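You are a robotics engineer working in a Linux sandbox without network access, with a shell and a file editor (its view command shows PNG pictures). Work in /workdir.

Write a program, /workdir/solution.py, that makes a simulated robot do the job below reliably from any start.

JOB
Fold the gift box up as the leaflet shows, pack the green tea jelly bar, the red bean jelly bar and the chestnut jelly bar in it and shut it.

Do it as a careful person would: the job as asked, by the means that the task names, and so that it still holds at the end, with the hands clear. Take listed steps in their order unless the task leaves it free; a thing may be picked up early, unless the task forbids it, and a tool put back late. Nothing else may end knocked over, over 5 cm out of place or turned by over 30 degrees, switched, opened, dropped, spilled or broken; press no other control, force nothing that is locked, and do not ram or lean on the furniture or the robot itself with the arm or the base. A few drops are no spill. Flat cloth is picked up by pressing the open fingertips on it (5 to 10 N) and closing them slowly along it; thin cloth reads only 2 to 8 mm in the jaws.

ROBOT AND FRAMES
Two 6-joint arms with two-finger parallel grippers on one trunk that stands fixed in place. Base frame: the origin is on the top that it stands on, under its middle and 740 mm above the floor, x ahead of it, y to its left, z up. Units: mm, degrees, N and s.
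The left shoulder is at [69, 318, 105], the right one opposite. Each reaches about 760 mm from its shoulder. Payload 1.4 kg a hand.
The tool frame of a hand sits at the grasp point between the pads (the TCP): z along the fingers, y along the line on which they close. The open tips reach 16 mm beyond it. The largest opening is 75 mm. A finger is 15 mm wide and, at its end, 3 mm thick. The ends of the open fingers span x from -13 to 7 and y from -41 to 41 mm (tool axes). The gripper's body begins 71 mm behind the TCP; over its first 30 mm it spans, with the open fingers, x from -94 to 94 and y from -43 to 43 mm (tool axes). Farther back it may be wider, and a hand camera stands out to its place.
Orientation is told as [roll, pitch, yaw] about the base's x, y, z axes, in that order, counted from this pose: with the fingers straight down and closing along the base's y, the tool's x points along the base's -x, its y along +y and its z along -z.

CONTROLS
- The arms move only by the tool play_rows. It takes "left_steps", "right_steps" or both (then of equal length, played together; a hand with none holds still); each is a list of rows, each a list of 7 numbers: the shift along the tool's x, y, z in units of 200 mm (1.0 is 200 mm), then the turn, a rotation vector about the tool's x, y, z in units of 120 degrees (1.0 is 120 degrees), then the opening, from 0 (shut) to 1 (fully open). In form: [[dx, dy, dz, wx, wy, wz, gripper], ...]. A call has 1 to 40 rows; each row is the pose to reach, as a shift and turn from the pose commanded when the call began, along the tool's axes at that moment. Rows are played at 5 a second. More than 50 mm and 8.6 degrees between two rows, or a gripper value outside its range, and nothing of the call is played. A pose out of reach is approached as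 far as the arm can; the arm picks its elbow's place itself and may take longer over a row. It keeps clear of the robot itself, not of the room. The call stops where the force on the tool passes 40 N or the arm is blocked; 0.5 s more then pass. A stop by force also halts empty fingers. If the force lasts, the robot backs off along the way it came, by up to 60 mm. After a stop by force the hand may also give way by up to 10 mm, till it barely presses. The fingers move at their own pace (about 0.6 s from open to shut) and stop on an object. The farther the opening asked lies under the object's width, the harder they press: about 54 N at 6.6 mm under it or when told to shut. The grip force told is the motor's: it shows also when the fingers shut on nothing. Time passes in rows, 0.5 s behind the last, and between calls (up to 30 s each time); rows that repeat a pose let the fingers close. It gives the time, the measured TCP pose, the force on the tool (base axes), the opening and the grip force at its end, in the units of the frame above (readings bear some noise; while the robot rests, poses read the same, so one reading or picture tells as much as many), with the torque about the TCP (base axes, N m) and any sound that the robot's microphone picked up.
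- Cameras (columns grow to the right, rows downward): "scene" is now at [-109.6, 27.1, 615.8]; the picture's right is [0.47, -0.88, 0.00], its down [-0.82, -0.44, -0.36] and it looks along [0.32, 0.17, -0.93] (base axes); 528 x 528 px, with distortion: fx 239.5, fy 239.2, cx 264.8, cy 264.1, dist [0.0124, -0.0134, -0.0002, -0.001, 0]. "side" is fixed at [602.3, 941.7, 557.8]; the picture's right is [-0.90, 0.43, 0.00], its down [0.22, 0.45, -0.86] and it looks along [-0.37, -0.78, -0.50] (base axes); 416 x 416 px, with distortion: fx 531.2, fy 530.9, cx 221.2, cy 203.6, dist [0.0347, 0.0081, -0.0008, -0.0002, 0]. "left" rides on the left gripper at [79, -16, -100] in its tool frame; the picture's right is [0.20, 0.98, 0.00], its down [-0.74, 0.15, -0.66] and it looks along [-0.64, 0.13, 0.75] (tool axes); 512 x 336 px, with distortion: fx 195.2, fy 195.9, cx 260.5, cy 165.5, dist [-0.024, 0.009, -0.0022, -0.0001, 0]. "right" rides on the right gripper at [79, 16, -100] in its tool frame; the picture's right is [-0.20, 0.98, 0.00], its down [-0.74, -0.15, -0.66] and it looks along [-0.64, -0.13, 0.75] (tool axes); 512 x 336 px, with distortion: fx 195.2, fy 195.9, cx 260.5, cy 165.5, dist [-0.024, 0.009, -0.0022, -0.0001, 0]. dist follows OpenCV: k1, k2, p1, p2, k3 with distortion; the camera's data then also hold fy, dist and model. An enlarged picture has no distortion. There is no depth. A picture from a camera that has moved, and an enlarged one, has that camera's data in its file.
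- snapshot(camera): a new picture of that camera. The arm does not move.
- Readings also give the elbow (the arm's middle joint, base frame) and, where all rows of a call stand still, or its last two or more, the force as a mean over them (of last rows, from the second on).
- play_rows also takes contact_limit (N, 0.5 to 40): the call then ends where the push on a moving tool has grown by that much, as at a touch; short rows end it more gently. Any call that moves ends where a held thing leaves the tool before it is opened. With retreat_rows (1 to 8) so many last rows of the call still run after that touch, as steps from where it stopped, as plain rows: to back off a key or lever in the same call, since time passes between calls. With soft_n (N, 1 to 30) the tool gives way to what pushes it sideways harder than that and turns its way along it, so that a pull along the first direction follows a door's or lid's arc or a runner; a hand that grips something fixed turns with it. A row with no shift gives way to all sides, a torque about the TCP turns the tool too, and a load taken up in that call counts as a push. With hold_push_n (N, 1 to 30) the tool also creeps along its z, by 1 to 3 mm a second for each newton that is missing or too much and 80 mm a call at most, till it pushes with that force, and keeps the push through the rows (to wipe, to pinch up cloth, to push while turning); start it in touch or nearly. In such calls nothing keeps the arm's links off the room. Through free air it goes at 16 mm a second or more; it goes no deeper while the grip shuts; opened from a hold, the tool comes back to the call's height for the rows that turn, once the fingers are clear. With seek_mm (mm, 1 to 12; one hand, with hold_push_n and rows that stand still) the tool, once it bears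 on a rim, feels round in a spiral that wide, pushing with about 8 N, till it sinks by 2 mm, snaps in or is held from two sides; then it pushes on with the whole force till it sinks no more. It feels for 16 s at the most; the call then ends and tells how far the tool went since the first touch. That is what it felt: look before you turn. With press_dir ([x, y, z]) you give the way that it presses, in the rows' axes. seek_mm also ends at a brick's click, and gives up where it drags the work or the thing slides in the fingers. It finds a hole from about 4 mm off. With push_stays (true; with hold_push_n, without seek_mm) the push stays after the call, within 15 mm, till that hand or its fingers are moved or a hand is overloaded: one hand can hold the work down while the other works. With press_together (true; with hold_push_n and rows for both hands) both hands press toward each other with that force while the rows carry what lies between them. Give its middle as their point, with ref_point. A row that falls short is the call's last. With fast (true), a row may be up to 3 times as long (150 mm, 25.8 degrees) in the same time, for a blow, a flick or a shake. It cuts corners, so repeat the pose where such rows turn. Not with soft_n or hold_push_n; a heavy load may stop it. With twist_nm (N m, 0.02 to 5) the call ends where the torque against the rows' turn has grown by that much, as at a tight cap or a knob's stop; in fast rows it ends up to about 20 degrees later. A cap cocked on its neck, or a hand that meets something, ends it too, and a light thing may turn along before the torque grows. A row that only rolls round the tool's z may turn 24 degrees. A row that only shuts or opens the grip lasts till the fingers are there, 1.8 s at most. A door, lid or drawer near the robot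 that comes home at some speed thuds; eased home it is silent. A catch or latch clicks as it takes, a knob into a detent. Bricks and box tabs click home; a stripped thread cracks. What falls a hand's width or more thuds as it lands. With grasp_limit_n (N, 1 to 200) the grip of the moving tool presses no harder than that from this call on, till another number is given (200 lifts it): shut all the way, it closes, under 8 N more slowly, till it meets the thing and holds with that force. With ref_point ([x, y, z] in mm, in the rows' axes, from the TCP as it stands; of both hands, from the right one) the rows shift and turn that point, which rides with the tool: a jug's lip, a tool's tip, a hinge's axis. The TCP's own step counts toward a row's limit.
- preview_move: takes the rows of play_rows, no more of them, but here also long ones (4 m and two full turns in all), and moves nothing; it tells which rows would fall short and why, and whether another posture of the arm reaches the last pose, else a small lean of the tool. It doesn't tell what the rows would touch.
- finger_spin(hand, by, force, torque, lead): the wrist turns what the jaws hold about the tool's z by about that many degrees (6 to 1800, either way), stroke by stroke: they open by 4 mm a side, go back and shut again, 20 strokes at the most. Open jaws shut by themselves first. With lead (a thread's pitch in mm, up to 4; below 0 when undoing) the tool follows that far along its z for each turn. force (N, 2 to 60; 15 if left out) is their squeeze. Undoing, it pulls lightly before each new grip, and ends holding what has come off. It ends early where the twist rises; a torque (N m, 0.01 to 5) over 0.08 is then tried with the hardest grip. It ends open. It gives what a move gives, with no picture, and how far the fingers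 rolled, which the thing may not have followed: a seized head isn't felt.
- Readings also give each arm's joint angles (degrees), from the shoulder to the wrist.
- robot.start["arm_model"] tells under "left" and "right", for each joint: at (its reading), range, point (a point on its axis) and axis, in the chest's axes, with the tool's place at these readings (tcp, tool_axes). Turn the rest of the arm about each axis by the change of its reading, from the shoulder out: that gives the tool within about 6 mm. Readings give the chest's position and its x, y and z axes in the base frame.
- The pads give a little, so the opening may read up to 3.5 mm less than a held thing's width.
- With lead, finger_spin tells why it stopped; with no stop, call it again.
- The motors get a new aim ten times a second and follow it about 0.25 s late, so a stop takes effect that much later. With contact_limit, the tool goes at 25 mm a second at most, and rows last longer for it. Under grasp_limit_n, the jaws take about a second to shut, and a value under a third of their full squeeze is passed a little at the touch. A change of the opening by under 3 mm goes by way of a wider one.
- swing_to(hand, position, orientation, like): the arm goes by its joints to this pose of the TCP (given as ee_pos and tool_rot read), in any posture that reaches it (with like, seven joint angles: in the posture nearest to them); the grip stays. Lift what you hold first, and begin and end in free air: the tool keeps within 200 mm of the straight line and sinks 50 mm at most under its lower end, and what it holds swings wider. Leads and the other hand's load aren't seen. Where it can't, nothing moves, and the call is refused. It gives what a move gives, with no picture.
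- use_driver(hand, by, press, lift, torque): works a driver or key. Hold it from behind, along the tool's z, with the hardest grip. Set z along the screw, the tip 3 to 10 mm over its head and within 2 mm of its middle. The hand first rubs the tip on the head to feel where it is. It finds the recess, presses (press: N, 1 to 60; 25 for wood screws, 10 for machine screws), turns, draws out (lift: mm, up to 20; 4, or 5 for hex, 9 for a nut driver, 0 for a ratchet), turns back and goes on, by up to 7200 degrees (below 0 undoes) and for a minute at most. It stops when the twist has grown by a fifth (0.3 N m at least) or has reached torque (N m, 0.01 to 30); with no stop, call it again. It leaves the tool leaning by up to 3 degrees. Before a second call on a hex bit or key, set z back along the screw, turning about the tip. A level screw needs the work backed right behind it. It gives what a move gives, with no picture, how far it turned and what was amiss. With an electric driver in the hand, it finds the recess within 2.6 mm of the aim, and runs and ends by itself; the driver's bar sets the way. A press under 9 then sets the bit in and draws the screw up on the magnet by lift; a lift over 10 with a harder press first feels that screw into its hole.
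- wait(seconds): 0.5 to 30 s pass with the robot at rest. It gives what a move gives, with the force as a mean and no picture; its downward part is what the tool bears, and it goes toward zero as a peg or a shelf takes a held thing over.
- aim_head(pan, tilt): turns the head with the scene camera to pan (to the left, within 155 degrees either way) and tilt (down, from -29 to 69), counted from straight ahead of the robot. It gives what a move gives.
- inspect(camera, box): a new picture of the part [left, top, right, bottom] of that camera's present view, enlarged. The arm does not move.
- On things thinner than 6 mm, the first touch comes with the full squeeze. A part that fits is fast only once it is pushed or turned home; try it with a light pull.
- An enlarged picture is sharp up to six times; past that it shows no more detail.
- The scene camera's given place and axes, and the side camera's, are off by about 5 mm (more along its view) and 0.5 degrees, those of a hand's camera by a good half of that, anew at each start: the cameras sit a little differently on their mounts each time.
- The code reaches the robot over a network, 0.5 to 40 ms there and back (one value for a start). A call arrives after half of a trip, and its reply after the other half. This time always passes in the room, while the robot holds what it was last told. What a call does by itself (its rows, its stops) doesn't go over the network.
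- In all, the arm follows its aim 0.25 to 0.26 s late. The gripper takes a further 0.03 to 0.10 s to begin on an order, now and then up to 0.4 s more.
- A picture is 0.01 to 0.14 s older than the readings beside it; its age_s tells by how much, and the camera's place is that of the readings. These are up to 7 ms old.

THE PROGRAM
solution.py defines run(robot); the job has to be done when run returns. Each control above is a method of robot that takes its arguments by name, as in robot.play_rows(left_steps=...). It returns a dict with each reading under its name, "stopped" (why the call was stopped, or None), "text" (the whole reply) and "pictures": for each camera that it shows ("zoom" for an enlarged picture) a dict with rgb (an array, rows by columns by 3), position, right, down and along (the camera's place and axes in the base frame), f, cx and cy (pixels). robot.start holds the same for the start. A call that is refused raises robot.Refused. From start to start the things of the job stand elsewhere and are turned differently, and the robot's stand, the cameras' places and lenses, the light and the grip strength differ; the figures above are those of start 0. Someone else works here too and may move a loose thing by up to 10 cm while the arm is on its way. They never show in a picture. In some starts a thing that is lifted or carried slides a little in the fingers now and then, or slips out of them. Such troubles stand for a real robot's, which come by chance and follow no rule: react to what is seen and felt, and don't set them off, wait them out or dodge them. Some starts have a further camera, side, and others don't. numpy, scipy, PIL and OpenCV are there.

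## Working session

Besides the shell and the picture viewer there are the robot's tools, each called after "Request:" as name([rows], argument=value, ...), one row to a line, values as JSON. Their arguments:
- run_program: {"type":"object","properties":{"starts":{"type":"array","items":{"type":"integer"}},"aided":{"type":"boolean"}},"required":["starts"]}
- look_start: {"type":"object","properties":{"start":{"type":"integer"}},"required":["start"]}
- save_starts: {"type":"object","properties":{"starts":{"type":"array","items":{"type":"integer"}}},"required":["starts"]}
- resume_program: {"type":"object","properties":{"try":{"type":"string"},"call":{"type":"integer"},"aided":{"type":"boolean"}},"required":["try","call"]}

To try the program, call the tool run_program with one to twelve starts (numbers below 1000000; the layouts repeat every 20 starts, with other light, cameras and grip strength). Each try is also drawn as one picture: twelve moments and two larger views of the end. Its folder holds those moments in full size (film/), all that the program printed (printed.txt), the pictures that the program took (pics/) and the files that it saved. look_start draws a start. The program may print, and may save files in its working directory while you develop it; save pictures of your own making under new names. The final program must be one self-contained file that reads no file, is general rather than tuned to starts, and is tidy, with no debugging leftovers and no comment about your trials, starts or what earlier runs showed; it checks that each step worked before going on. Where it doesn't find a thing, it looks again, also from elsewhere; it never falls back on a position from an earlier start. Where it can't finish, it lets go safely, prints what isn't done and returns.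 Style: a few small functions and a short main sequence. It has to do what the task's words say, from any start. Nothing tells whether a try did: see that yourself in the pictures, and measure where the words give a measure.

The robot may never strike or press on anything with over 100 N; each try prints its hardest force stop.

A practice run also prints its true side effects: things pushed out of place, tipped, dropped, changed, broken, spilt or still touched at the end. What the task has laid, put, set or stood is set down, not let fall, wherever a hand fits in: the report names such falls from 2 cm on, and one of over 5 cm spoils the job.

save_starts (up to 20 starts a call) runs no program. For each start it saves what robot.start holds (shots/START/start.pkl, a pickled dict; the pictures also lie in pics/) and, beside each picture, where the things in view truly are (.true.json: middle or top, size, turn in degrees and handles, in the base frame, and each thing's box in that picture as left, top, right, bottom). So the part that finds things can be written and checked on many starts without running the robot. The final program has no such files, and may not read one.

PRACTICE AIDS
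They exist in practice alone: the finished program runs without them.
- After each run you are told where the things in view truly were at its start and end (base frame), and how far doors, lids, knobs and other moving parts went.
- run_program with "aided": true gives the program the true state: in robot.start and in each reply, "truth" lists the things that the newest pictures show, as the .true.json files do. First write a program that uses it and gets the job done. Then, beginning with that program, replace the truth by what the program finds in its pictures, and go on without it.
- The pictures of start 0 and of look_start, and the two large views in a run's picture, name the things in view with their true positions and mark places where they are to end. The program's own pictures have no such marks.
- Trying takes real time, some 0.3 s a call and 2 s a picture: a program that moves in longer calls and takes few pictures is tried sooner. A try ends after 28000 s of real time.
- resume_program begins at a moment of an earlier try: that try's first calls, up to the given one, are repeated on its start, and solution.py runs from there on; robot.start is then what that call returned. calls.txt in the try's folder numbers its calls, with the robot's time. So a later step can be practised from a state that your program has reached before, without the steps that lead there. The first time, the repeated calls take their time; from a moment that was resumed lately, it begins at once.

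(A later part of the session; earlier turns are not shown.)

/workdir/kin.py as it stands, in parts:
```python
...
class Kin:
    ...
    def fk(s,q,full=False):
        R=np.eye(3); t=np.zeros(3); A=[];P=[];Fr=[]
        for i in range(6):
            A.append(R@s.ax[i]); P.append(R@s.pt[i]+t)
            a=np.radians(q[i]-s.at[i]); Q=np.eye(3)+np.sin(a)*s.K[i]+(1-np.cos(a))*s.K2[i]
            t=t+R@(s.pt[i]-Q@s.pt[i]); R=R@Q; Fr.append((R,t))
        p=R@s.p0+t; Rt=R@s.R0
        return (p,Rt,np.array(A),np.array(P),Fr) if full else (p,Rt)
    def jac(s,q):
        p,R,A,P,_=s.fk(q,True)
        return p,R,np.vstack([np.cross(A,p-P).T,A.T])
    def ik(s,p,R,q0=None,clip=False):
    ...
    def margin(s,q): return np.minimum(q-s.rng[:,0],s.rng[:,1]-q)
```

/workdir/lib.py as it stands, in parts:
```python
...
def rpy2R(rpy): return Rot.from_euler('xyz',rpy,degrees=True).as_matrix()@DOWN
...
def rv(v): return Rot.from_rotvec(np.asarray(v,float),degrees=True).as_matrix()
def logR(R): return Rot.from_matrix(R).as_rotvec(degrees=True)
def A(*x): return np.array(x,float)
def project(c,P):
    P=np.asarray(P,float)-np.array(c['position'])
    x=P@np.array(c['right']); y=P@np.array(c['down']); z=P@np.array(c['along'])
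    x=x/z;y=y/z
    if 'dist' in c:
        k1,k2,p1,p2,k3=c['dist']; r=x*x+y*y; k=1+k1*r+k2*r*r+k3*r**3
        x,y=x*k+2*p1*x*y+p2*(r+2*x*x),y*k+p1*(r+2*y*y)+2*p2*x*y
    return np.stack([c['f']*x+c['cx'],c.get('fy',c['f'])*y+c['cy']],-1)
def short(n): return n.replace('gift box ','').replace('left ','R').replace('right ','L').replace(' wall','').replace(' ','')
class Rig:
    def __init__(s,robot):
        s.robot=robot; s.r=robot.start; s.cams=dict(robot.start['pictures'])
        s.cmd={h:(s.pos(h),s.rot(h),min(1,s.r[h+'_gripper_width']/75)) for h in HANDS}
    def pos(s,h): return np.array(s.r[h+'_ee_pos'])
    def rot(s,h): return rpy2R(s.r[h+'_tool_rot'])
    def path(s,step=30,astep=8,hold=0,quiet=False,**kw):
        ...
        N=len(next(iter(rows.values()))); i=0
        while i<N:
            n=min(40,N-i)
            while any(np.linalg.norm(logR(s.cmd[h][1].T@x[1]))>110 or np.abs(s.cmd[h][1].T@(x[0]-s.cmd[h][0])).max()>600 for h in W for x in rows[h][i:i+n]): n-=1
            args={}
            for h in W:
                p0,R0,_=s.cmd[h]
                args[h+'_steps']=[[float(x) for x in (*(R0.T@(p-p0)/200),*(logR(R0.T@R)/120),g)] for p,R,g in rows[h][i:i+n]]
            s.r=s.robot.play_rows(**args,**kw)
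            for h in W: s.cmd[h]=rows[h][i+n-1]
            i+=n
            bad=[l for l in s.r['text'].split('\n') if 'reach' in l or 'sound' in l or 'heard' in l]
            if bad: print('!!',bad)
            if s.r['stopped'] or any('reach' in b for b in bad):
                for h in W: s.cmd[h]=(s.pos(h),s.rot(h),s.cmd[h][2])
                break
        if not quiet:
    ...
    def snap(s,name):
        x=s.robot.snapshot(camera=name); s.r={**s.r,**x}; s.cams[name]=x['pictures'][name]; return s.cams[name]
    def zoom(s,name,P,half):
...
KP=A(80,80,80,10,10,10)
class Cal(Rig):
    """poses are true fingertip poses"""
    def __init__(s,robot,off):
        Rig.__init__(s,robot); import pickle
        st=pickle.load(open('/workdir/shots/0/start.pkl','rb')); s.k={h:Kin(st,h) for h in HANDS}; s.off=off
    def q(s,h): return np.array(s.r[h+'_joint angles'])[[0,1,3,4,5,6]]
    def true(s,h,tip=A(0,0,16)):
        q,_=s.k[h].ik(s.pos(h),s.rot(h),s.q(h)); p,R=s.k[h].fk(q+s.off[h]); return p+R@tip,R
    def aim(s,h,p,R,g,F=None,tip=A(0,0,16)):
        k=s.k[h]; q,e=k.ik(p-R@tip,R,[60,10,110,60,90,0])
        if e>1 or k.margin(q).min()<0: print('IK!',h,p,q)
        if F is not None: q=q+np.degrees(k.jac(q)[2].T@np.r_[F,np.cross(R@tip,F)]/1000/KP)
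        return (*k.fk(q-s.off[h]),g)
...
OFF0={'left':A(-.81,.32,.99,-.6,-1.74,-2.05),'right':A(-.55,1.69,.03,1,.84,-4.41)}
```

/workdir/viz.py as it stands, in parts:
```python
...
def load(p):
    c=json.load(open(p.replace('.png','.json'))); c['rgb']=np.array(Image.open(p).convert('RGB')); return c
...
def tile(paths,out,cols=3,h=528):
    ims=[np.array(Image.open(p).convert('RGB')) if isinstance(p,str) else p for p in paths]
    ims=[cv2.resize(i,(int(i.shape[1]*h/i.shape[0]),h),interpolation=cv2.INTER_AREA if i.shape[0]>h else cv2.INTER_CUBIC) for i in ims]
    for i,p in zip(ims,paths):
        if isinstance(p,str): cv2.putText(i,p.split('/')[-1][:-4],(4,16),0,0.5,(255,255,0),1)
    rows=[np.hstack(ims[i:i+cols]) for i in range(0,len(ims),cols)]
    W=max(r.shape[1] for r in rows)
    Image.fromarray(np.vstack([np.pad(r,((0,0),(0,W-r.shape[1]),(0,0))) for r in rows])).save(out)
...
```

View /workdir/tmp/scenes10.png

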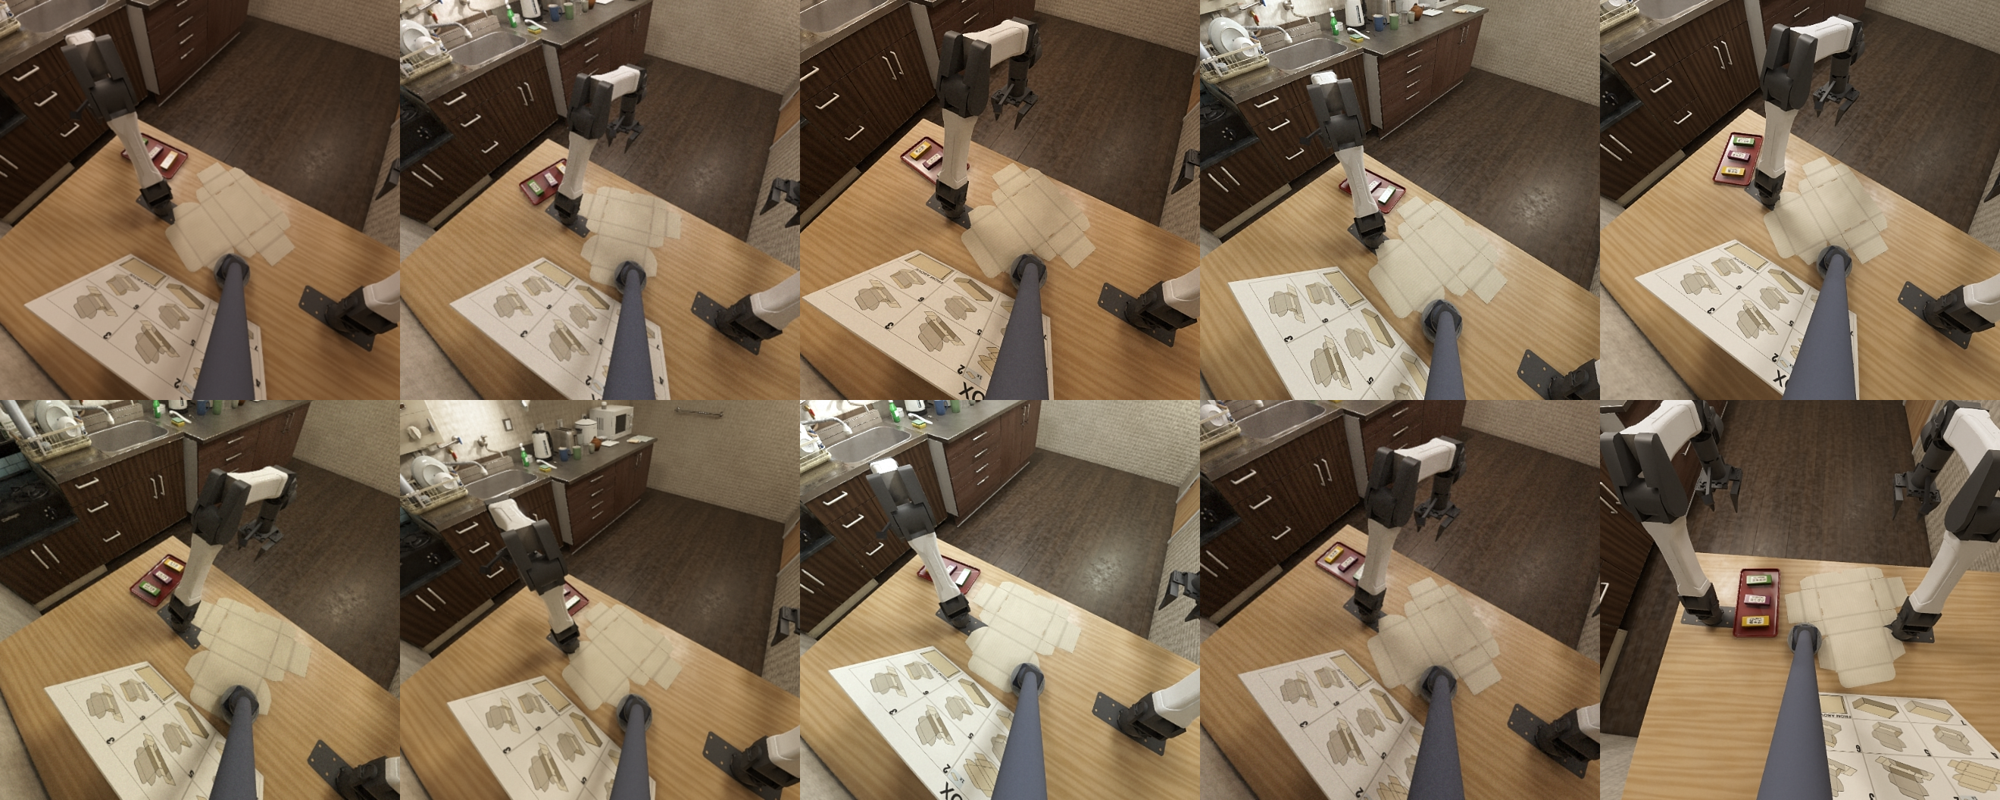

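```bash
cd /workdir; cat > solution.py <<'E'
import sys; sys.path.insert(0,'/workdir')
from lib import *
def run(robot):
    g=Cal(robot,OFF0)
    g.r=robot.aim_head(pan=0,tilt=69); g.snap('scene')
    def box(): 
        t=[t for t in g.r['truth'] if t['name']=='gift box'][0]; return A(*t['centre'][:2],t['yaw']-90)
    def W(x,y,z,yaw,F=None,o=1): return g.aim('left',A(x,y,z),rpy2R([0,0,yaw]),o,F)
    g.path(left=[W(300,450,110,-20),W(300,250,110,-20),W(205,98,60,-60),W(205,98,5,-60)],step=45,quiet=True)
    D=A(0,0,-10)
    g.path(left=[W(205,98,-2,-60,D)],step=5,hold=2); print(box(),g.true('left')[0])
    g.path(left=[W(225,40,-2,-60,D)],step=8); print(box(),g.true('left')[0])
    g.path(left=[W(240,0,-2,-60,D)],step=8); print(box(),g.true('left')[0])
    for a in (-45,-30,0,30):
        g.path(left=[W(240,0,-2,a,D)],astep=4,hold=1); print(a,box(),g.r['left_moment'])
    g.snap('scene')
E
```

```text
(no output)
```

Request:
run_program(starts=[0], aided=true)

```text
start 0: the program ran to its end; ended at 19 s after 11 calls; force stops 0; side effects: gift is still touched; picture: runs/018_start0/film.png
truly, at the start (base frame, mm): gift box middle [205.0, 98.0, 1.0], turned 85.0 degrees; green tea jelly bar middle [217.0, 413.0, 13.0], turned 3.0 degrees; gift box inside top [201.0, 98.0, 2.0], turned 85.0 degrees; red bean jelly bar middle [217.0, 485.0, 13.0], turned -4.0 degrees; chestnut jelly bar middle [217.0, 557.0, 13.0], turned 2.0 degrees; sweets tray middle [217.0, 485.0, 6.0], turned 0.0 degrees; gift box left front ear middle [275.0, -26.0, 1.0], turned to -0.0 degrees (shut 90.0, open 0.0); gift box left inner wall middle [190.0, -80.0, 1.0], turned to 0.0 degrees (shut 90.0, open 0.0); gift box left wall top middle [192.0, -52.0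, 1.0], turned to 0.0 degrees (shut 90.0, open 0.0); gift box left outer wall middle [195.0, -24.0, 1.0], turned to -0.0 degrees (shut 90.0, open 0.0); gift box right inner wall middle [221.0, 275.0, 1.0], turned to 0.0 degrees (shut 90.0, open 0.0); gift box right wall top middle [218.0, 248.0, 1.0], turned to 0.0 degrees (shut 90.0, open 0.0); gift box left back ear middle [115.0, -13.0, 1.0], turned to 0.0 degrees (shut 90.0, open 0.0); gift box front wall middle [287.0, 91.0, 1.0], turned to 0.0 degrees (shut 90.0, open 0.0); gift box right outer wall middle [216.0, 219.0, 1.0], turned to 0.0 degrees (shut 90.0, open 0.0); gift box right back ear middle [135.0, 222.0, 1.0], turned to 0.0 degrees (shut 90.0, open 0.0)
truly, at the end (base frame, mm): gift box middle [245.0, 30.0, 1.0], turned 87.0 degrees; green tea jelly bar middle [217.0, 413.0, 13.0], turned 3.0 degrees; gift box inside top [241.0, 30.0, 2.0], turned 87.0 degrees; red bean jelly bar middle [217.0, 485.0, 13.0], turned -4.0 degrees; chestnut jelly bar middle [217.0, 557.0, 13.0], turned 2.0 degrees; gift box back wall middle [163.0, 35.0, 1.0], turned to 0.0 degrees (shut 90.0, open 0.0); gift box left outer wall middle [239.0, -92.0, 1.0], turned to 0.1 degrees (shut 90.0, open 0.0); gift box left back ear middle [158.0, -83.0, 1.0], turned to 0.1 degrees (shut 90.0, open 0.0); gift box front wall middle [327.0, 25.0, 1.0], turned to 0.3 degrees (shut 90.0, open 0.0); gift box lid middle [83.0, 39.0, 1.0], turned to 0.0 degrees (shut 90.0, open 0.0); gift box left wall top middle [237.0, -120.0, 1.0], turned to -0.0 degrees (shut 90.0, open 0.0); gift box right back ear middle [172.0, 152.0, 1.0], turned to 0.0 degrees (shut 90.0, open 0.0); gift box right outer wall middle [252.0, 152.0, 1.0],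 turned to 0.2 degrees (shut 90.0, open 0.0); gift box left front ear middle [319.0, -92.0, 1.0], turned to 0.1 degrees (shut 90.0, open 0.0); gift box left lid wing middle [75.0, -67.0, 1.0], turned to 0.2 degrees (shut 90.0, open 0.0); gift box left inner wall middle [235.0, -148.0, 1.0], turned to -0.0 degrees (shut 90.0, open 0.0)
truly, parts that move: gift box left front ear turns from 90 (shut) to 0 (open) degrees: -0 at the start, -0 to 0.1 on the way, 0.1 at the end; gift box left inner wall turns from 90 (shut) to 0 (open) degrees: 0 at the start, 0 to 0 on the way, -0 at the end; gift box left wall top turns from 90 (shut) to 0 (open) degrees: 0 at the start, 0 to 0 on the way, -0 at the end; gift box left outer wall turns from 90 (shut) to 0 (open) degrees: -0 at the start, -0 to 0.2 on the way, 0.1 at the end; gift box right inner wall turns from 90 (shut) to 0 (open) degrees: 0 at the start, 0 to 0 on the way, 0 at the end; gift box right wall top turns from 90 (shut) to 0 (open) degrees: 0 at the start, 0 to 0 on the way, 0 at the end; gift box left back ear turns from 90 (shut) to 0 (open) degrees: 0 at the start, 0 to 0.1 on the way, 0.1 at the end; gift box front wall turns from 90 (shut) to 0 (open) degrees: 0 at the start, 0 to 0.3 on the way, 0.3 at the end
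t=7 l cmd [206.6  94.5   6.3] d [-0.7  0.5 12.4] [-0.4 -0.1  0.1] F [0.2, 1.8, 9.3] w 74.9 
[205.  98.  -5.] [203.6  98.2  -2.3]
t=9 l cmd [225.6  36.9   2.6] d [-16.7  34.8  16.7] [ 7.1  3.9 -1. ] F [-0.8, 3.9, 6.6] w 74.9 
[207.  84.  -5.] [205.9  77.3  -1.5]
t=11 l cmd [239.8  -2.8  -0.7] d [-18.7  35.8  20. ] [ 6.9  4.3 -0.7] F [-2.6, 4.6, 10.8] w 74.9 
[217.  54.  -6.] [218.7  38.7  -1.7]
t=13 l cmd [241.3  -1.8  -0.9] d [-21.4  29.8  21. ] [ 6.2  5.  -2.1] F [-1.1, 3.9, 8.2] w 74.9 
-45 [219.  45.  -5.] [-0.16, 0.29, -0.11]
t=14 l cmd [242.4  -0.2  -1.3] d [-25.9  25.8  21.6] [ 5.3  6.1 -2.3] F [-1.4, 3.3, 9.6] w 74.9 
-30 [222.  40.  -5.] [-0.21, 0.2, -0.18]
t=16 l cmd [243.1   4.6  -1.9] d [-33.3  15.7  22.8] [ 2.1  7.9 -2.8] F [-3.0, 1.6, 11.5] w 74.6 
0 [230.  34.  -5.] [-0.34, 0.07, -0.17]
t=19 l cmd [241.3  10.4  -2.6] d [-28.5  -2.2  23.3] [-2.2  6.7 -2.8] F [-4.2, 0.7, 11.6] w 74.6 
30 [245.  30.  -3.] [-0.33, -0.14, -0.12]
```

```bash
cd /workdir
cat > mv.py <<'E'
import numpy as np, pickle
from lib import rv,logR,A,rpy2R,project,short,OFF0,KP
from kin import Kin
np.set_printoptions(precision=1,suppress=True,linewidth=200)
L,R='left','right'; SG={L:1,R:-1}; OTHER={L:R,R:L}
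TIP=A(-3,0,16)
def Rz(a): return rv([0,0,a])
def orient(lx,ly,cam): return rv([-ly,lx,0])@Rz(cam)@np.diag([1.,-1,-1])
class Way:
    def __init__(s,p,R,w=0,F=(0,0,0)): s.p=np.array(p,float); s.R=R; s.w=w; s.F=np.array(F,float)
    def mix(a,b,t): return Way(a.p+(b.p-a.p)*t,a.R@rv(logR(a.R.T@b.R)*t),a.w+(b.w-a.w)*t,a.F+(b.F-a.F)*t)
    def but(s,dp=(0,0,0),F=None,w=None): return Way(s.p+dp,s.R,s.w if w is None else w,s.F if F is None else F)
class Frame:
    def __init__(s,x,y,yaw,z=0): s.o=A(x,y,z); s.R=Rz(yaw); s.yaw=yaw
    def way(s,h,X,Y,z,lean=(0,0),cam=90,w=0,F=(0,0,0)):
        m=SG[h]; return Way(s.o+s.R@A(X,m*Y,z),s.R@orient(lean[0],m*lean[1],m*cam),w,s.R@A(F[0],m*F[1],F[2]))
    def local(s,h,p,point=True): return s.R.T@(p-s.o*point)*A(1,SG[h],1)
class G:
    def __init__(s,robot,off=OFF0,at=None):
        s.robot=robot; s.r=dict(robot.start); s.cams=dict(robot.start.get('pictures',{})); s.off=off
        st=pickle.load(open('/workdir/shots/0/start.pkl','rb')); s.k={h:Kin(st,h) for h in (L,R)}
        s.cmd={}; s.way={}; s.box=Frame(0,0,0); s.sounds=[]
        for h in (L,R): s.sync(h)
        if at:
            s.cmd,s.way=pickle.load(open(f'/workdir/runs/{at[0]}_start0/st{at[1]}.pkl','rb'))
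        s.n=at[1] if at else 0
    def sync(s,h):
        s.cmd[h]=(np.array(s.r[h+'_ee_pos']),rpy2R(s.r[h+'_tool_rot'])); p,Rm=s.true(h)
        s.way[h]=Way(p,Rm,s.way[h].w if h in s.way else s.r[h+'_gripper_width'])
    def q(s,h):
        return s.k[h].ik(np.array(s.r[h+'_ee_pos']),rpy2R(s.r[h+'_tool_rot']),np.array(s.r[h+'_joint angles'])[[0,1,3,4,5,6]])[0]
    def true(s,h):
        p,Rm=s.k[h].fk(s.q(h)+s.off[h]); return p+Rm@TIP,Rm
    def aim(s,h,w,q0):
        k=s.k[h]; q,e=k.ik(w.p-w.R@TIP,w.R,q0)
        qc=q+np.degrees(k.jac(q)[2].T@np.r_[w.F,np.cross(w.R@TIP,w.F)]/1000/KP)-s.off[h]
        if e>1 or k.margin(qc).min()<0: print('IK!',h,w.p,qc,round(e))
        return k.fk(qc),q
    def call(s,name,**kw):
        x=getattr(s.robot,name)(**kw); s.n+=1; s.r.update(x); return x
    def go(s,step=40,astep=8,hold=0,**kw):
        W={h:[s.way[h]]+list(kw.pop(h)) for h in (L,R) if h in kw}; rows={h:[] for h in W}; q={h:s.q(h) for h in W}
        N=max(map(len,W.values()))
        for h in W: W[h]+=[W[h][-1]]*(N-len(W[h]))
        for i in range(1,N):
            n=int(np.ceil(max(max(.1,(np.linalg.norm(w[i].p-w[i-1].p)+2*np.linalg.norm(w[i].F-w[i-1].F))/step,(np.linalg.norm(logR(w[i-1].R.T@w[i].R))+np.linalg.norm(w[i].F-w[i-1].F))/astep) for w in W.values())))
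            for h,w in W.items():
                for k in range(1,n+1):
                    x=w[i-1].mix(w[i],k/n); c,q[h]=s.aim(h,x,q[h]); rows[h].append((x,c))
        for h in W: rows[h]+=[rows[h][-1]]*hold
        N=len(next(iter(rows.values()))); i=0
        while i<N:
            n=min(40,N-i)
            while any(np.linalg.norm(logR(s.cmd[h][1].T@c[1]))>110 for h in W for _,c in rows[h][i:i+n]): n-=1
            args={}
            for h in W:
                p0,R0=s.cmd[h]
                args[h+'_steps']=[[float(v) for v in (*(R0.T@(p-p0)/200),*(logR(R0.T@Rm)/120),min(1,max(0,x.w/75)))] for x,(p,Rm) in rows[h][i:i+n]]
            x=s.call('play_rows',**args,**kw); i+=n
            for h in W: s.way[h],s.cmd[h]=rows[h][i-1]
            bad=[l for l in x['text'].split('\n') if 'reach' in l or 'sound' in l or 'heard' in l or 'click' in l]
            if bad or x['stopped']: print('!!',bad,x['stopped'])
            fail=x['stopped'] or any('reach' in b for b in bad)
            if fail:
                for h in W: s.sync(h)
            pickle.dump((s.cmd,s.way),open(f'st{s.n}.pkl','wb'))
            if fail: return False
        return True
    def snap(s,name):
        s.cams[name]=s.call('snapshot',camera=name)['pictures'][name]; s.save(); return s.cams[name]
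    def save(s): pickle.dump((s.cmd,s.way),open(f'st{s.n}.pkl','wb'))
    def zoom(s,name,P,half):
        if name not in s.cams: s.snap(name)
        c=s.cams[name]; u=project(c,P); k=half*c['f']/((np.array(P)-c['position'])@c['along']); H,W=c['rgb'].shape[:2]
        k=min(k,H/2-1); u=np.clip(u,k,[W-k,H-k])
        x=s.call('inspect',camera=name,box=[int(u[0]-k),int(u[1]-k),int(u[0]+k),int(u[1]+k)]); s.save(); return x['pictures']['zoom']
    def T(s): return {short(t['name']):t for t in s.r.get('truth',[])}
    def ang(s,n): return s.T().get(n,{}).get('now',-99)
    def tbox(s,near=0):
        t=s.T().get('giftbox')
        if t: s.box=Frame(*t['centre'][:2],(t['yaw']-90-near+90)%180-90+near)
        return s.box
    def rep(s,tag,*hs):
        T=s.T(); t=T.get('giftbox'); 
        print(f"#{s.n} {tag}:",*[f"{h[0]} tip{s.box.local(h,s.true(h)[0]).round()} F{s.box.local(h,np.array(s.r[h+'_force']),0).round()}"+(f" w{s.r[h+'_gripper_width']:.0f}" if s.way[h].w else '') for h in hs],
          f"box({t['centre'][0]:.0f},{t['centre'][1]:.0f},{t['centre'][2]:.0f}|{t['yaw']-90:.0f},{t['tilt']})" if t else '',*[f"{n}={t['now']:.0f}" for n,t in T.items() if abs(t.get('now',0))>2])
E
cat > solution.py <<'E'
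import sys; sys.path.insert(0,'/workdir')
from mv import *
def run(robot):
    g=G(robot); O=Frame(0,0,0)
    g.call('aim_head',pan=0,tilt=69); g.snap('scene')
    g.go(left=[O.way(L,300,450,100,cam=170),O.way(L,300,250,100,cam=150),O.way(L,205,98,60,(0,10),120),O.way(L,205,98,5,(0,10),120)])
    g.go(left=[O.way(L,205,98,-2,(0,10),120,F=(0,0,-6))],step=6,hold=1); g.rep('press',L)
    f=(.9,-2.5,-6)
    g.go(left=[O.way(L,205,98,-2,(0,10),120,F=f),O.way(L,240,0,-2,(0,10),120,F=f),O.way(L,240,0,-2,(0,10),120,F=(0,0,-6))],step=12); g.rep('drag',L)
    g.go(left=[O.way(L,240,0,0,(0,10),120),O.way(L,240,0,20,(0,10),120)],step=6); g.rep('up',L)
    def at(h,a,z,N=0,f=0):
        a=np.radians(a+(180 if h==R else 0)); m=SG[h]; c,s=np.cos(a),np.sin(a)
        return O.way(h,240+90*c,m*90*s,z,(0,15),110,F=(-f*s,m*f*c,-N))
    g.go(left=[at(L,45,40)],right=[O.way(R,300,200,80,(0,15),130)])
    for k in range(2):
        g.go(**{h:[at(h,45,30),at(h,45,5)] for h in (L,R)})
        g.go(**{h:[at(h,45,-2,5)] for h in (L,R)},step=6,hold=1); g.rep('press',L,R)
        g.go(**{h:[at(h,a,-2,5,2.3) for a in np.arange(45,138,7.7)]+[at(h,137.5,-2,5)] for h in (L,R)},step=14); g.rep('turn',L,R)
        g.go(**{h:[at(h,137.5,0),at(h,137.5,25)] for h in (L,R)},step=7); g.rep('up')
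        g.go(**{h:[at(h,90,40)] for h in (L,R)})
    g.go(left=[O.way(L,300,250,60,(0,0),90)],right=[O.way(R,250,250,60,(0,0),150)])
    g.snap('scene'); g.rep('end'); g.zoom('side',A(300,250,150),130)
    g.go(left=[O.way(L,300,250,60,(0,0),160)]); g.zoom('side',A(300,250,150),130); print(g.true(L))
    g.go(left=[O.way(L,300,250,60,(0,0),70)]); g.zoom('side',A(300,250,150),130); print(g.true(L))
E
```

```text
(no output)
```

Request:
run_program(starts=[0], aided=true)

```text
start 0: the program ran to its end; ended at 38 s after 24 calls; force stops 0; side effects: none; picture: runs/019_start0/film.png
truly, at the start (base frame, mm): gift box middle [205.0, 98.0, 1.0], turned 85.0 degrees; green tea jelly bar middle [217.0, 413.0, 13.0], turned 3.0 degrees; gift box inside top [201.0, 98.0, 2.0], turned 85.0 degrees; red bean jelly bar middle [217.0, 485.0, 13.0], turned -4.0 degrees; chestnut jelly bar middle [217.0, 557.0, 13.0], turned 2.0 degrees; sweets tray middle [217.0, 485.0, 6.0], turned 0.0 degrees; gift box left front ear middle [275.0, -26.0, 1.0], turned to -0.0 degrees (shut 90.0, open 0.0); gift box left inner wall middle [190.0, -80.0, 1.0], turned to 0.0 degrees (shut 90.0, open 0.0); gift box left wall top middle [192.0, -52.0, 1.0], turned to 0.0 degrees (shut 90.0, open 0.0); gift box left outer wall middle [195.0, -24.0, 1.0], turned to -0.0 degrees (shut 90.0, open 0.0); gift box right inner wall middle [221.0, 275.0, 1.0], turned to 0.0 degrees (shut 90.0, open 0.0); gift box right wall top middle [218.0, 248.0, 1.0], turned to 0.0 degrees (shut 90.0, open 0.0); gift box left back ear middle [115.0, -13.0, 1.0], turned to 0.0 degrees (shut 90.0, open 0.0); gift box front wall middle [287.0, 91.0, 1.0], turned to 0.0 degrees (shut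 90.0, open 0.0); gift box right outer wall middle [216.0, 219.0, 1.0], turned to 0.0 degrees (shut 90.0, open 0.0); gift box right back ear middle [135.0, 222.0, 1.0], turned to 0.0 degrees (shut 90.0, open 0.0)
truly, at the end (base frame, mm): gift box middle [253.0, -11.0, 1.0], turned -152.0 degrees; green tea jelly bar middle [217.0, 413.0, 13.0], turned 3.0 degrees; gift box inside top [255.0, -15.0, 2.0], turned -152.0 degrees; red bean jelly bar middle [217.0, 485.0, 13.0], turned -4.0 degrees; chestnut jelly bar middle [217.0, 557.0, 13.0], turned 2.0 degrees; gift box right lid wing middle [236.0, -207.0, 1.0], turned to 0.2 degrees (shut 90.0, open 0.0); gift box tuck flap middle [366.0, -224.0, 1.0], turned to 0.0 degrees (shut 90.0, open 0.0); gift box lid middle [329.0, -155.0, 1.0], turned to 0.0 degrees (shut 90.0, open 0.0); gift box right back ear middle [186.0, -138.0, 1.0], turned to 0.2 degrees (shut 90.0, open 0.0); gift box left front ear middle [320.0, 115.0, 2.0], turned to 1.1 degrees (shut 90.0, open 0.0); gift box back wall middle [291.0, -84.0, 1.0], turned to 0.0 degrees (shut 90.0, open 0.0); gift box right outer wall middle [145.0, -68.0, 1.0], turned to 0.0 degrees (shut 90.0, open 0.0); gift box right wall top middle [120.0, -82.0, 1.0], turned to 0.0 degrees (shut 90.0, open 0.0); gift box left inner wall middle [410.0, 72.0, 1.0], turned to 0.0 degrees (shut 90.0, open 0.0); gift box left wall top middle [386.0, 59.0, 1.0], turned to 0.1 degrees (shut 90.0, open 0.0); gift box front wall middle [215.0, 61.0, 1.0], turned to -0.2 degrees (shut 90.0, open 0.0)
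truly, parts that move: gift box left front ear turns from 90 (shut) to 0 (open) degrees: -0 at the start, -0 to 1.1 on the way, 1.1 at the end; gift box left inner wall turns from 90 (shut) to 0 (open) degrees: 0 at the start, 0 to 0 on the way, 0 at the end; gift box left wall top turns from 90 (shut) to 0 (open) degrees: 0 at the start, 0 to 0.1 on the way, 0.1 at the end; gift box left outer wall turns from 90 (shut) to 0 (open) degrees: -0 at the start, -0.2 to 0.1 on the way, -0.2 at the end; gift box right inner wall turns from 90 (shut) to 0 (open) degrees: 0 at the start, 0 to 0 on the way, 0 at the end; gift box right wall top turns from 90 (shut) to 0 (open) degrees: 0 at the start, 0 to 0 on the way, 0 at the end; gift box left back ear turns from 90 (shut) to 0 (open) degrees: 0 at the start, 0 to 0.2 on the way, 0.2 at the end; gift box front wall turns from 90 (shut) to 0 (open) degrees: 0 at the start, -0.3 to 0.1 on the way, -0.2 at the end
#4 press: l tip[204. 101.  -1.] F[0. 0. 6.] box(205,98,1|-5,0)
#5 drag: l tip[234.  16.  -1.] F[-0.  1.  6.] box(231,27,1|-8,0)
#6 up: l tip[241.   3.  15.] F[-0.  0. -1.] box(231,26,1|-8,0)
#9 press: l tip[301.  66.  -1.] F[ 0. -1.  7.] r tip[175.  66.   1.] F[-1.  2.  9.] box(231,26,1|-8,0)
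#10 turn: l tip[174.  62.   0.] F[-0.  2.  7.] r tip[306.  62.  -2.] F[ 1. -0.  5.] box(210,-5,1|71,0)
#11 up: box(210,-5,1|71,0)
#14 press: l tip[300.  66.  -1.] F[ 0. -0.  6.] r tip[175.  66.   1.] F[-1.  0.  8.] box(210,-5,1|71,0)
#15 turn: l tip[187.  65.   1.] F[3. 1. 5.] r tip[293.  68.  -3.] F[-1. -1.  5.] box(253,-12,1|-243,0)
#16 up: box(253,-11,1|-242,0)
#19 end: box(253,-11,1|-242,0)
(array([298.6, 249.2,  59.2]), array([[-0.9,  0.3, -0. ],
       [ 0.3,  0.9, -0. ],
       [ 0. , -0. , -1. ]]))
(array([300.1, 250.8,  59.7]), array([[ 0.3,  0.9,  0. ],
       [ 0.9, -0.3, -0. ],
       [ 0. ,  0. , -1. ]]))
```

```bash
cd /workdir; cat > grip.py <<'E'
import numpy as np
def boxpts(x,y,z,d=6):
    g=[np.linspace(a,b,max(2,int(abs(b-a)/d)+1)) for a,b in (x,y,z)]
    P=np.stack(np.meshgrid(*g,indexing='ij'),-1); m=np.zeros(P.shape[:3],bool); m[[0,-1]]=1; m[:,[0,-1]]=1; m[:,:,[0,-1]]=1
    return P[m]
def cloud(h,w=0):
    """named point sets in the tool frame (TCP origin)"""
    C={}
    for n,s in (('f+',1),('f-',-1)):
        P=[]
        for z in np.arange(16,-72,-3.):
            x0=np.interp(-z,[-16,-8,50,71],[-11,-15,-80,-80]); t=np.interp(-z,[-16,50,71],[3,24,24]); x1=np.interp(-z,[-16,0,71],[5,7,7])
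            P.append(boxpts((x0,x1),(s*w/2,s*(w/2+t)),(z,z),4))
        C[n]=np.vstack(P)
    C['body']=boxpts((-90,4),(-43,43),(-101,-71))
    a=np.linspace(0,6.28,30); C['motor']=np.vstack([np.c_[-44+36*np.cos(a),36*np.sin(a),a*0+z] for z in np.arange(-101,-230,-8)])
    y=-16 if h=='left' else 16
    C['cam']=np.vstack([boxpts((62,100),(y-22,y+22),(-130,-95)),boxpts((-10,70),(y-8,y+8),(-140,-120))])
    return C
E
python3 - <<'E'
import sys; sys.path.insert(0,'/workdir')
from viz import *; from grip import cloud; from mv import *
ps=sorted(glob.glob('/workdir/runs/019_start0/pics/*zoom.png')); ims=[]
for p,cam in zip(ps,(90,160,70)):
    c=load(p); im=c['rgb'].copy(); Rm=orient(0,0,cam); 
    im=cv2.resize(im,None,fx=1.5,fy=1.5,interpolation=cv2.INTER_CUBIC); im=np.uint8(np.clip(im*1.6,0,255)); raw=im.copy()
    for n,P in cloud('left').items():
        u=project(c,(P-TIP)@Rm.T+A(299,250,59))*1.5; cv2.polylines(im,[cv2.convexHull(np.int32(u))],True,(255,0,255),1)
    ims.append(im)
tile(ims,'/workdir/tmp/a.png',3,600)
E
```

```text
(no output)
```

View /workdir/tmp/a.png

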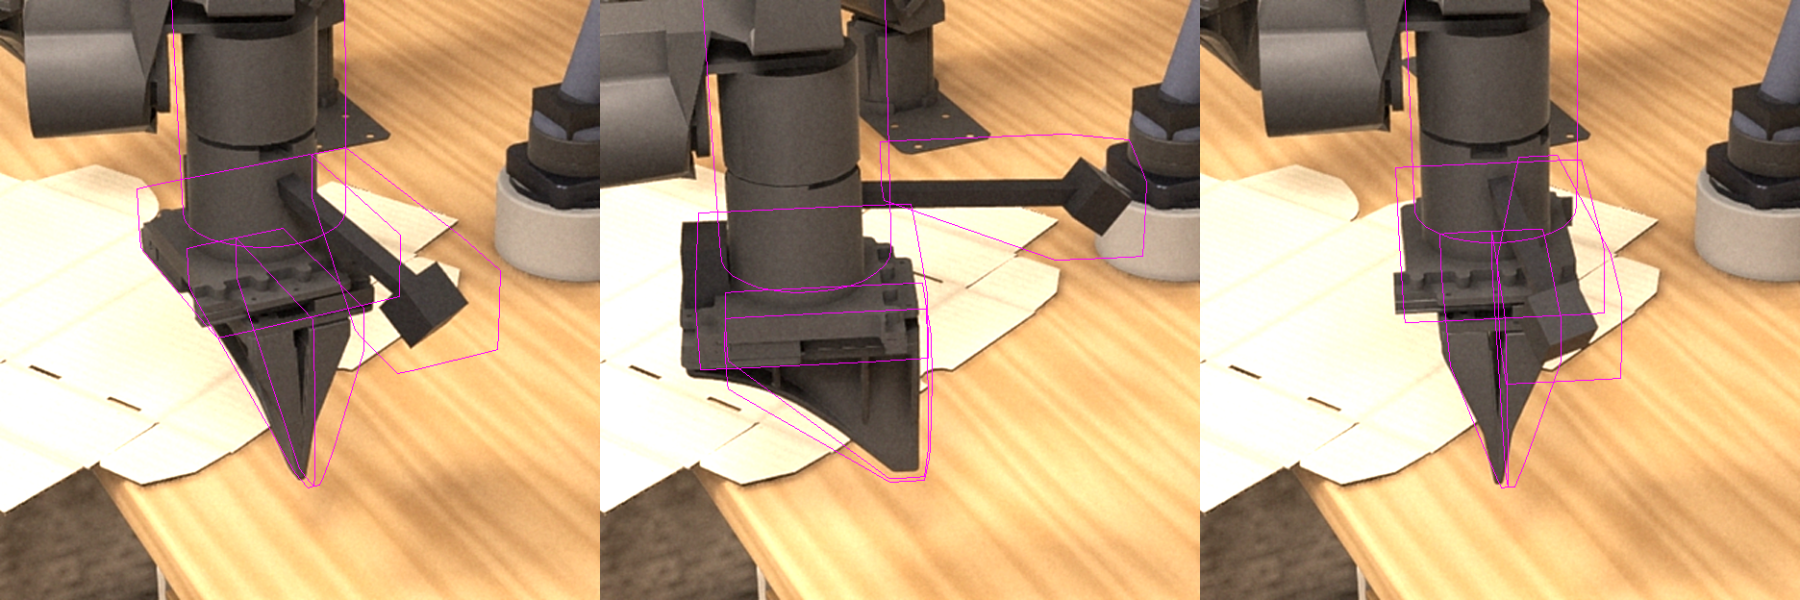

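```bash
cd /workdir; python3 - <<'E'
import re
s=open('grip.py').read()
s=s.replace("x0=np.interp(-z,[-16,-8,50,71],[-11,-15,-80,-80])","x0=np.interp(-z,[-16,20,45,55,71],[-10,-42,-75,-92,-92])").replace("x1=np.interp(-z,[-16,0,71],[5,7,7])","x1=np.interp(-z,[-16,0,71],[4,6,6])")
s=s.replace("boxpts((-90,4)","boxpts((-94,4)").replace("36*np","31*np").replace("boxpts((62,100),(y-22,y+22),(-130,-95)),boxpts((-10,70),(y-8,y+8),(-140,-120))","boxpts((72,104),(y-15,y+15),(-128,-96)),boxpts((-10,75),(y-6,y+6),(-130,-112))")
open('grip.py','w').write(s)
s=open('mv.py').read()
s=s.replace("""    def __init__(s,p,R,w=0,F=(0,0,0)): s.p=np.array(p,float); s.R=R; s.w=w; s.F=np.array(F,float)
    def mix(a,b,t): return Way(a.p+(b.p-a.p)*t,a.R@rv(logR(a.R.T@b.R)*t),a.w+(b.w-a.w)*t,a.F+(b.F-a.F)*t)
    def but(s,dp=(0,0,0),F=None,w=None): return Way(s.p+dp,s.R,s.w if w is None else w,s.F if F is None else F)""",
"""    def __init__(s,p,R,w=0,F=(0,0,0),pad=0): s.p=np.array(p,float); s.R=R; s.w=w; s.F=np.array(F,float); s.pad=pad; s.t=TIP+A(0,pad*w/2,0)
    def mix(a,b,t): return Way(a.p+(b.p-a.p)*t,a.R@rv(logR(a.R.T@b.R)*t),a.w+(b.w-a.w)*t,a.F+(b.F-a.F)*t,a.pad+(b.pad-a.pad)*t)
    def but(s,dp=(0,0,0),F=None,w=None): return Way(s.p+dp,s.R,s.w if w is None else w,s.F if F is None else F,s.pad)""")
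s=s.replace("w=0,F=(0,0,0)):\n        m=SG[h]; return Way(s.o+s.R@A(X,m*Y,z),s.R@orient(lean[0],m*lean[1],m*cam),w,s.R@A(F[0],m*F[1],F[2]))","w=0,F=(0,0,0),pad=0):\n        m=SG[h]; return Way(s.o+s.R@A(X,m*Y,z),s.R@orient(lean[0],m*lean[1],m*cam),w,s.R@A(F[0],m*F[1],F[2]),m*pad)")
s=s.replace("w.R@TIP","w.R@w.t")
s=s.replace("""    def true(s,h):
        p,Rm=s.k[h].fk(s.q(h)+s.off[h]); return p+Rm@TIP,Rm""","""    def true(s,h,pad=0):
        p,Rm=s.k[h].fk(s.q(h)+s.off[h]); return p+Rm@(TIP+A(0,pad*s.r[h+'_gripper_width']/2,0)),Rm
    def tip(s,h): return s.box.local(h,s.true(h,s.way[h].pad)[0])""")
s=s.replace("tip{s.box.local(h,s.true(h)[0]).round()}","tip{s.tip(h).round()}")
s=s.replace("(np.linalg.norm(w[i].p-w[i-1].p)+2*","(np.linalg.norm(w[i].p-w[i-1].p)+np.linalg.norm(w[i].t-w[i-1].t)+2*")
open('mv.py','w').write(s)
E
cat > solution.py <<'E'
import sys,re; sys.path.insert(0,'/workdir')
from mv import *
def run(robot):
    g=G(robot); O=Frame(0,0,0); rng=np.random.default_rng(0); out=[]
    robot.inspect(camera='scene',box=[0,0,20,20])
    g.go(left=[O.way(L,300,450,100,cam=170),O.way(L,300,250,100,cam=150),O.way(L,250,170,60,(0,10),120)],right=[O.way(R,250,170,60,(0,10),120)])
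    def rows(h,ws):
        p0,R0=g.cmd[h]; return [[*(R0.T@(w.p-w.R@w.t-p0)/200),*(logR(R0.T@w.R)/120),w.w/75] for w in ws]
    def ok(h,w):
        q,e=g.k[h].ik(w.p-w.R@w.t,w.R,g.q(h)); return e<1 and g.k[h].margin(q).min()>2
    n=0
    while n<150:
        pole=n>=110
        o=lambda: dict(lean=(rng.uniform(-35,35),rng.uniform(-5,50)),cam=rng.choice([90,90,180,rng.uniform(20,200)]),w=0)
        a,b=o(),o(); d=rng.uniform(-80,80); z=rng.uniform(0,50); dz=rng.uniform(-30,30)
        if pole: y=rng.uniform(-120,120); wl=[O.way(L,x,y,40+z,**a) for x in np.linspace(230,40,39)]; wr=[O.way(R,330,300,60,(0,0),150)]*39
        else: wl=[O.way(L,260+s*np.sin(np.radians(d)),s*np.cos(np.radians(d)),40+dz,**a) for s in np.linspace(190,0,39)]; wr=[O.way(R,260,0,40,**b)]*39
        if not(ok(L,wl[0]) and ok(L,wl[-12]) and ok(R,wr[0])): continue
        n+=1
        t=robot.preview_move(left_steps=np.array(rows(L,wl)).tolist(),right_steps=np.array(rows(R,wr)).tolist())['text']
        if n in(1,111): print(t[:900])
        out.append((wl,wr,t))
    pickle.dump(out,open('probe.pkl','wb'))
E
```

```text
(no output)
```

Request:
run_program(starts=[0], aided=true)

```text
start 0: the program ran to its end; ended at 8 s after 152 calls; force stops 0; side effects: none; picture: runs/020_start0/film.png
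truly, at the start (base frame, mm): gift box middle [205.0, 98.0, 1.0], turned 85.0 degrees; green tea jelly bar middle [217.0, 413.0, 13.0], turned 3.0 degrees; gift box inside top [201.0, 98.0, 2.0], turned 85.0 degrees; red bean jelly bar middle [217.0, 485.0, 13.0], turned -4.0 degrees; chestnut jelly bar middle [217.0, 557.0, 13.0], turned 2.0 degrees; sweets tray middle [217.0, 485.0, 6.0], turned 0.0 degrees; gift box left front ear middle [275.0, -26.0, 1.0], turned to -0.0 degrees (shut 90.0, open 0.0); gift box left inner wall middle [190.0, -80.0, 1.0], turned to 0.0 degrees (shut 90.0, open 0.0); gift box left wall top middle [192.0, -52.0, 1.0], turned to 0.0 degrees (shut 90.0, open 0.0); gift box left outer wall middle [195.0, -24.0, 1.0], turned to -0.0 degrees (shut 90.0, open 0.0); gift box right inner wall middle [221.0, 275.0, 1.0], turned to 0.0 degrees (shut 90.0, open 0.0); gift box right wall top middle [218.0, 248.0, 1.0], turned to 0.0 degrees (shut 90.0, open 0.0); gift box left back ear middle [115.0, -13.0, 1.0], turned to 0.0 degrees (shut 90.0, open 0.0); gift box front wall middle [287.0, 91.0, 1.0], turned to 0.0 degrees (shut 90.0, open 0.0); gift box right outer wall middle [216.0, 219.0, 1.0], turned to 0.0 degrees (shut 90.0, open 0.0); gift box right back ear middle [135.0, 222.0, 1.0], turned to 0.0 degrees (shut 90.0, open 0.0)
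truly, at the end (base frame, mm): gift box middle [205.0, 98.0, 1.0], turned 85.0 degrees; green tea jelly bar middle [217.0, 413.0, 13.0], turned 3.0 degrees; gift box inside top [201.0, 98.0, 2.0], turned 85.0 degrees; red bean jelly bar middle [217.0, 485.0, 13.0], turned -4.0 degrees; chestnut jelly bar middle [217.0, 557.0, 13.0], turned 2.0 degrees; gift box right outer wall middle [216.0, 219.0, 1.0], turned to 0.0 degrees (shut 90.0, open 0.0); gift box right front ear middle [296.0, 208.0, 1.0], turned to -0.0 degrees (shut 90.0, open 0.0); gift box right wall top middle [218.0, 248.0, 1.0], turned to 0.0 degrees (shut 90.0, open 0.0); gift box front wall middle [287.0, 91.0, 1.0], turned to 0.0 degrees (shut 90.0, open 0.0); gift box right inner wall middle [221.0, 275.0, 1.0], turned to 0.0 degrees (shut 90.0, open 0.0); gift box left inner wall middle [190.0, -80.0, 1.0], turned to 0.0 degrees (shut 90.0, open 0.0); gift box right back ear middle [135.0, 222.0, 1.0], turned to 0.0 degrees (shut 90.0, open 0.0); gift box left wall top middle [192.0, -52.0, 1.0], turned to 0.0 degrees (shut 90.0, open 0.0); gift box back wall middle [124.0, 105.0, 1.0], turned to -0.0 degrees (shut 90.0, open 0.0); gift box left front ear middle [275.0, -26.0, 1.0], turned to -0.0 degrees (shut 90.0, open 0.0); gift box left outer wall middle [195.0, -24.0, 1.0], turned to -0.0 degrees (shut 90.0, open 0.0)
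truly, parts that move: gift box left front ear turns from 90 (shut) to 0 (open) degrees: -0 at the start, -0 to -0 on the way, -0 at the end; gift box left inner wall turns from 90 (shut) to 0 (open) degrees: 0 at the start, 0 to 0 on the way, 0 at the end; gift box left wall top turns from 90 (shut) to 0 (open) degrees: 0 at the start, 0 to 0 on the way, 0 at the end; gift box left outer wall turns from 90 (shut) to 0 (open) degrees: -0 at the start, -0 to -0 on the way, -0 at the end; gift box right inner wall turns from 90 (shut) to 0 (open) degrees: 0 at the start, 0 to 0 on the way, 0 at the end; gift box right wall top turns from 90 (shut) to 0 (open) degrees: 0 at the start, 0 to 0 on the way, 0 at the end; gift box left back ear turns from 90 (shut) to 0 (open) degrees: 0 at the start, 0 to 0 on the way, 0 at the end; gift box front wall turns from 90 (shut) to 0 (open) degrees: 0 at the start, 0 to 0 on the way, 0 at the end
left hand would fall short: row 25, 26, 27, 28, 29, 30, 31, 32, 33, 34, 35, 36, 37, 38, 39 (row 25: the arm would meet the other arm; short by 3.0 mm and 0.0 degrees; no clear posture reaches the last pose from here; it does with the tool turned by [0.0, 15.0, -3.0] degrees about the base axes)
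left hand would fall short: row 35, 36, 37, 38, 39 (row 35: the arm would meet the robot's body; short by 4.0 mm and 0.0 degrees; no clear posture reaches the last pose from here; it does with the tool turned by [-13.0, 7.0, 2.0] degrees about the base axes)
```

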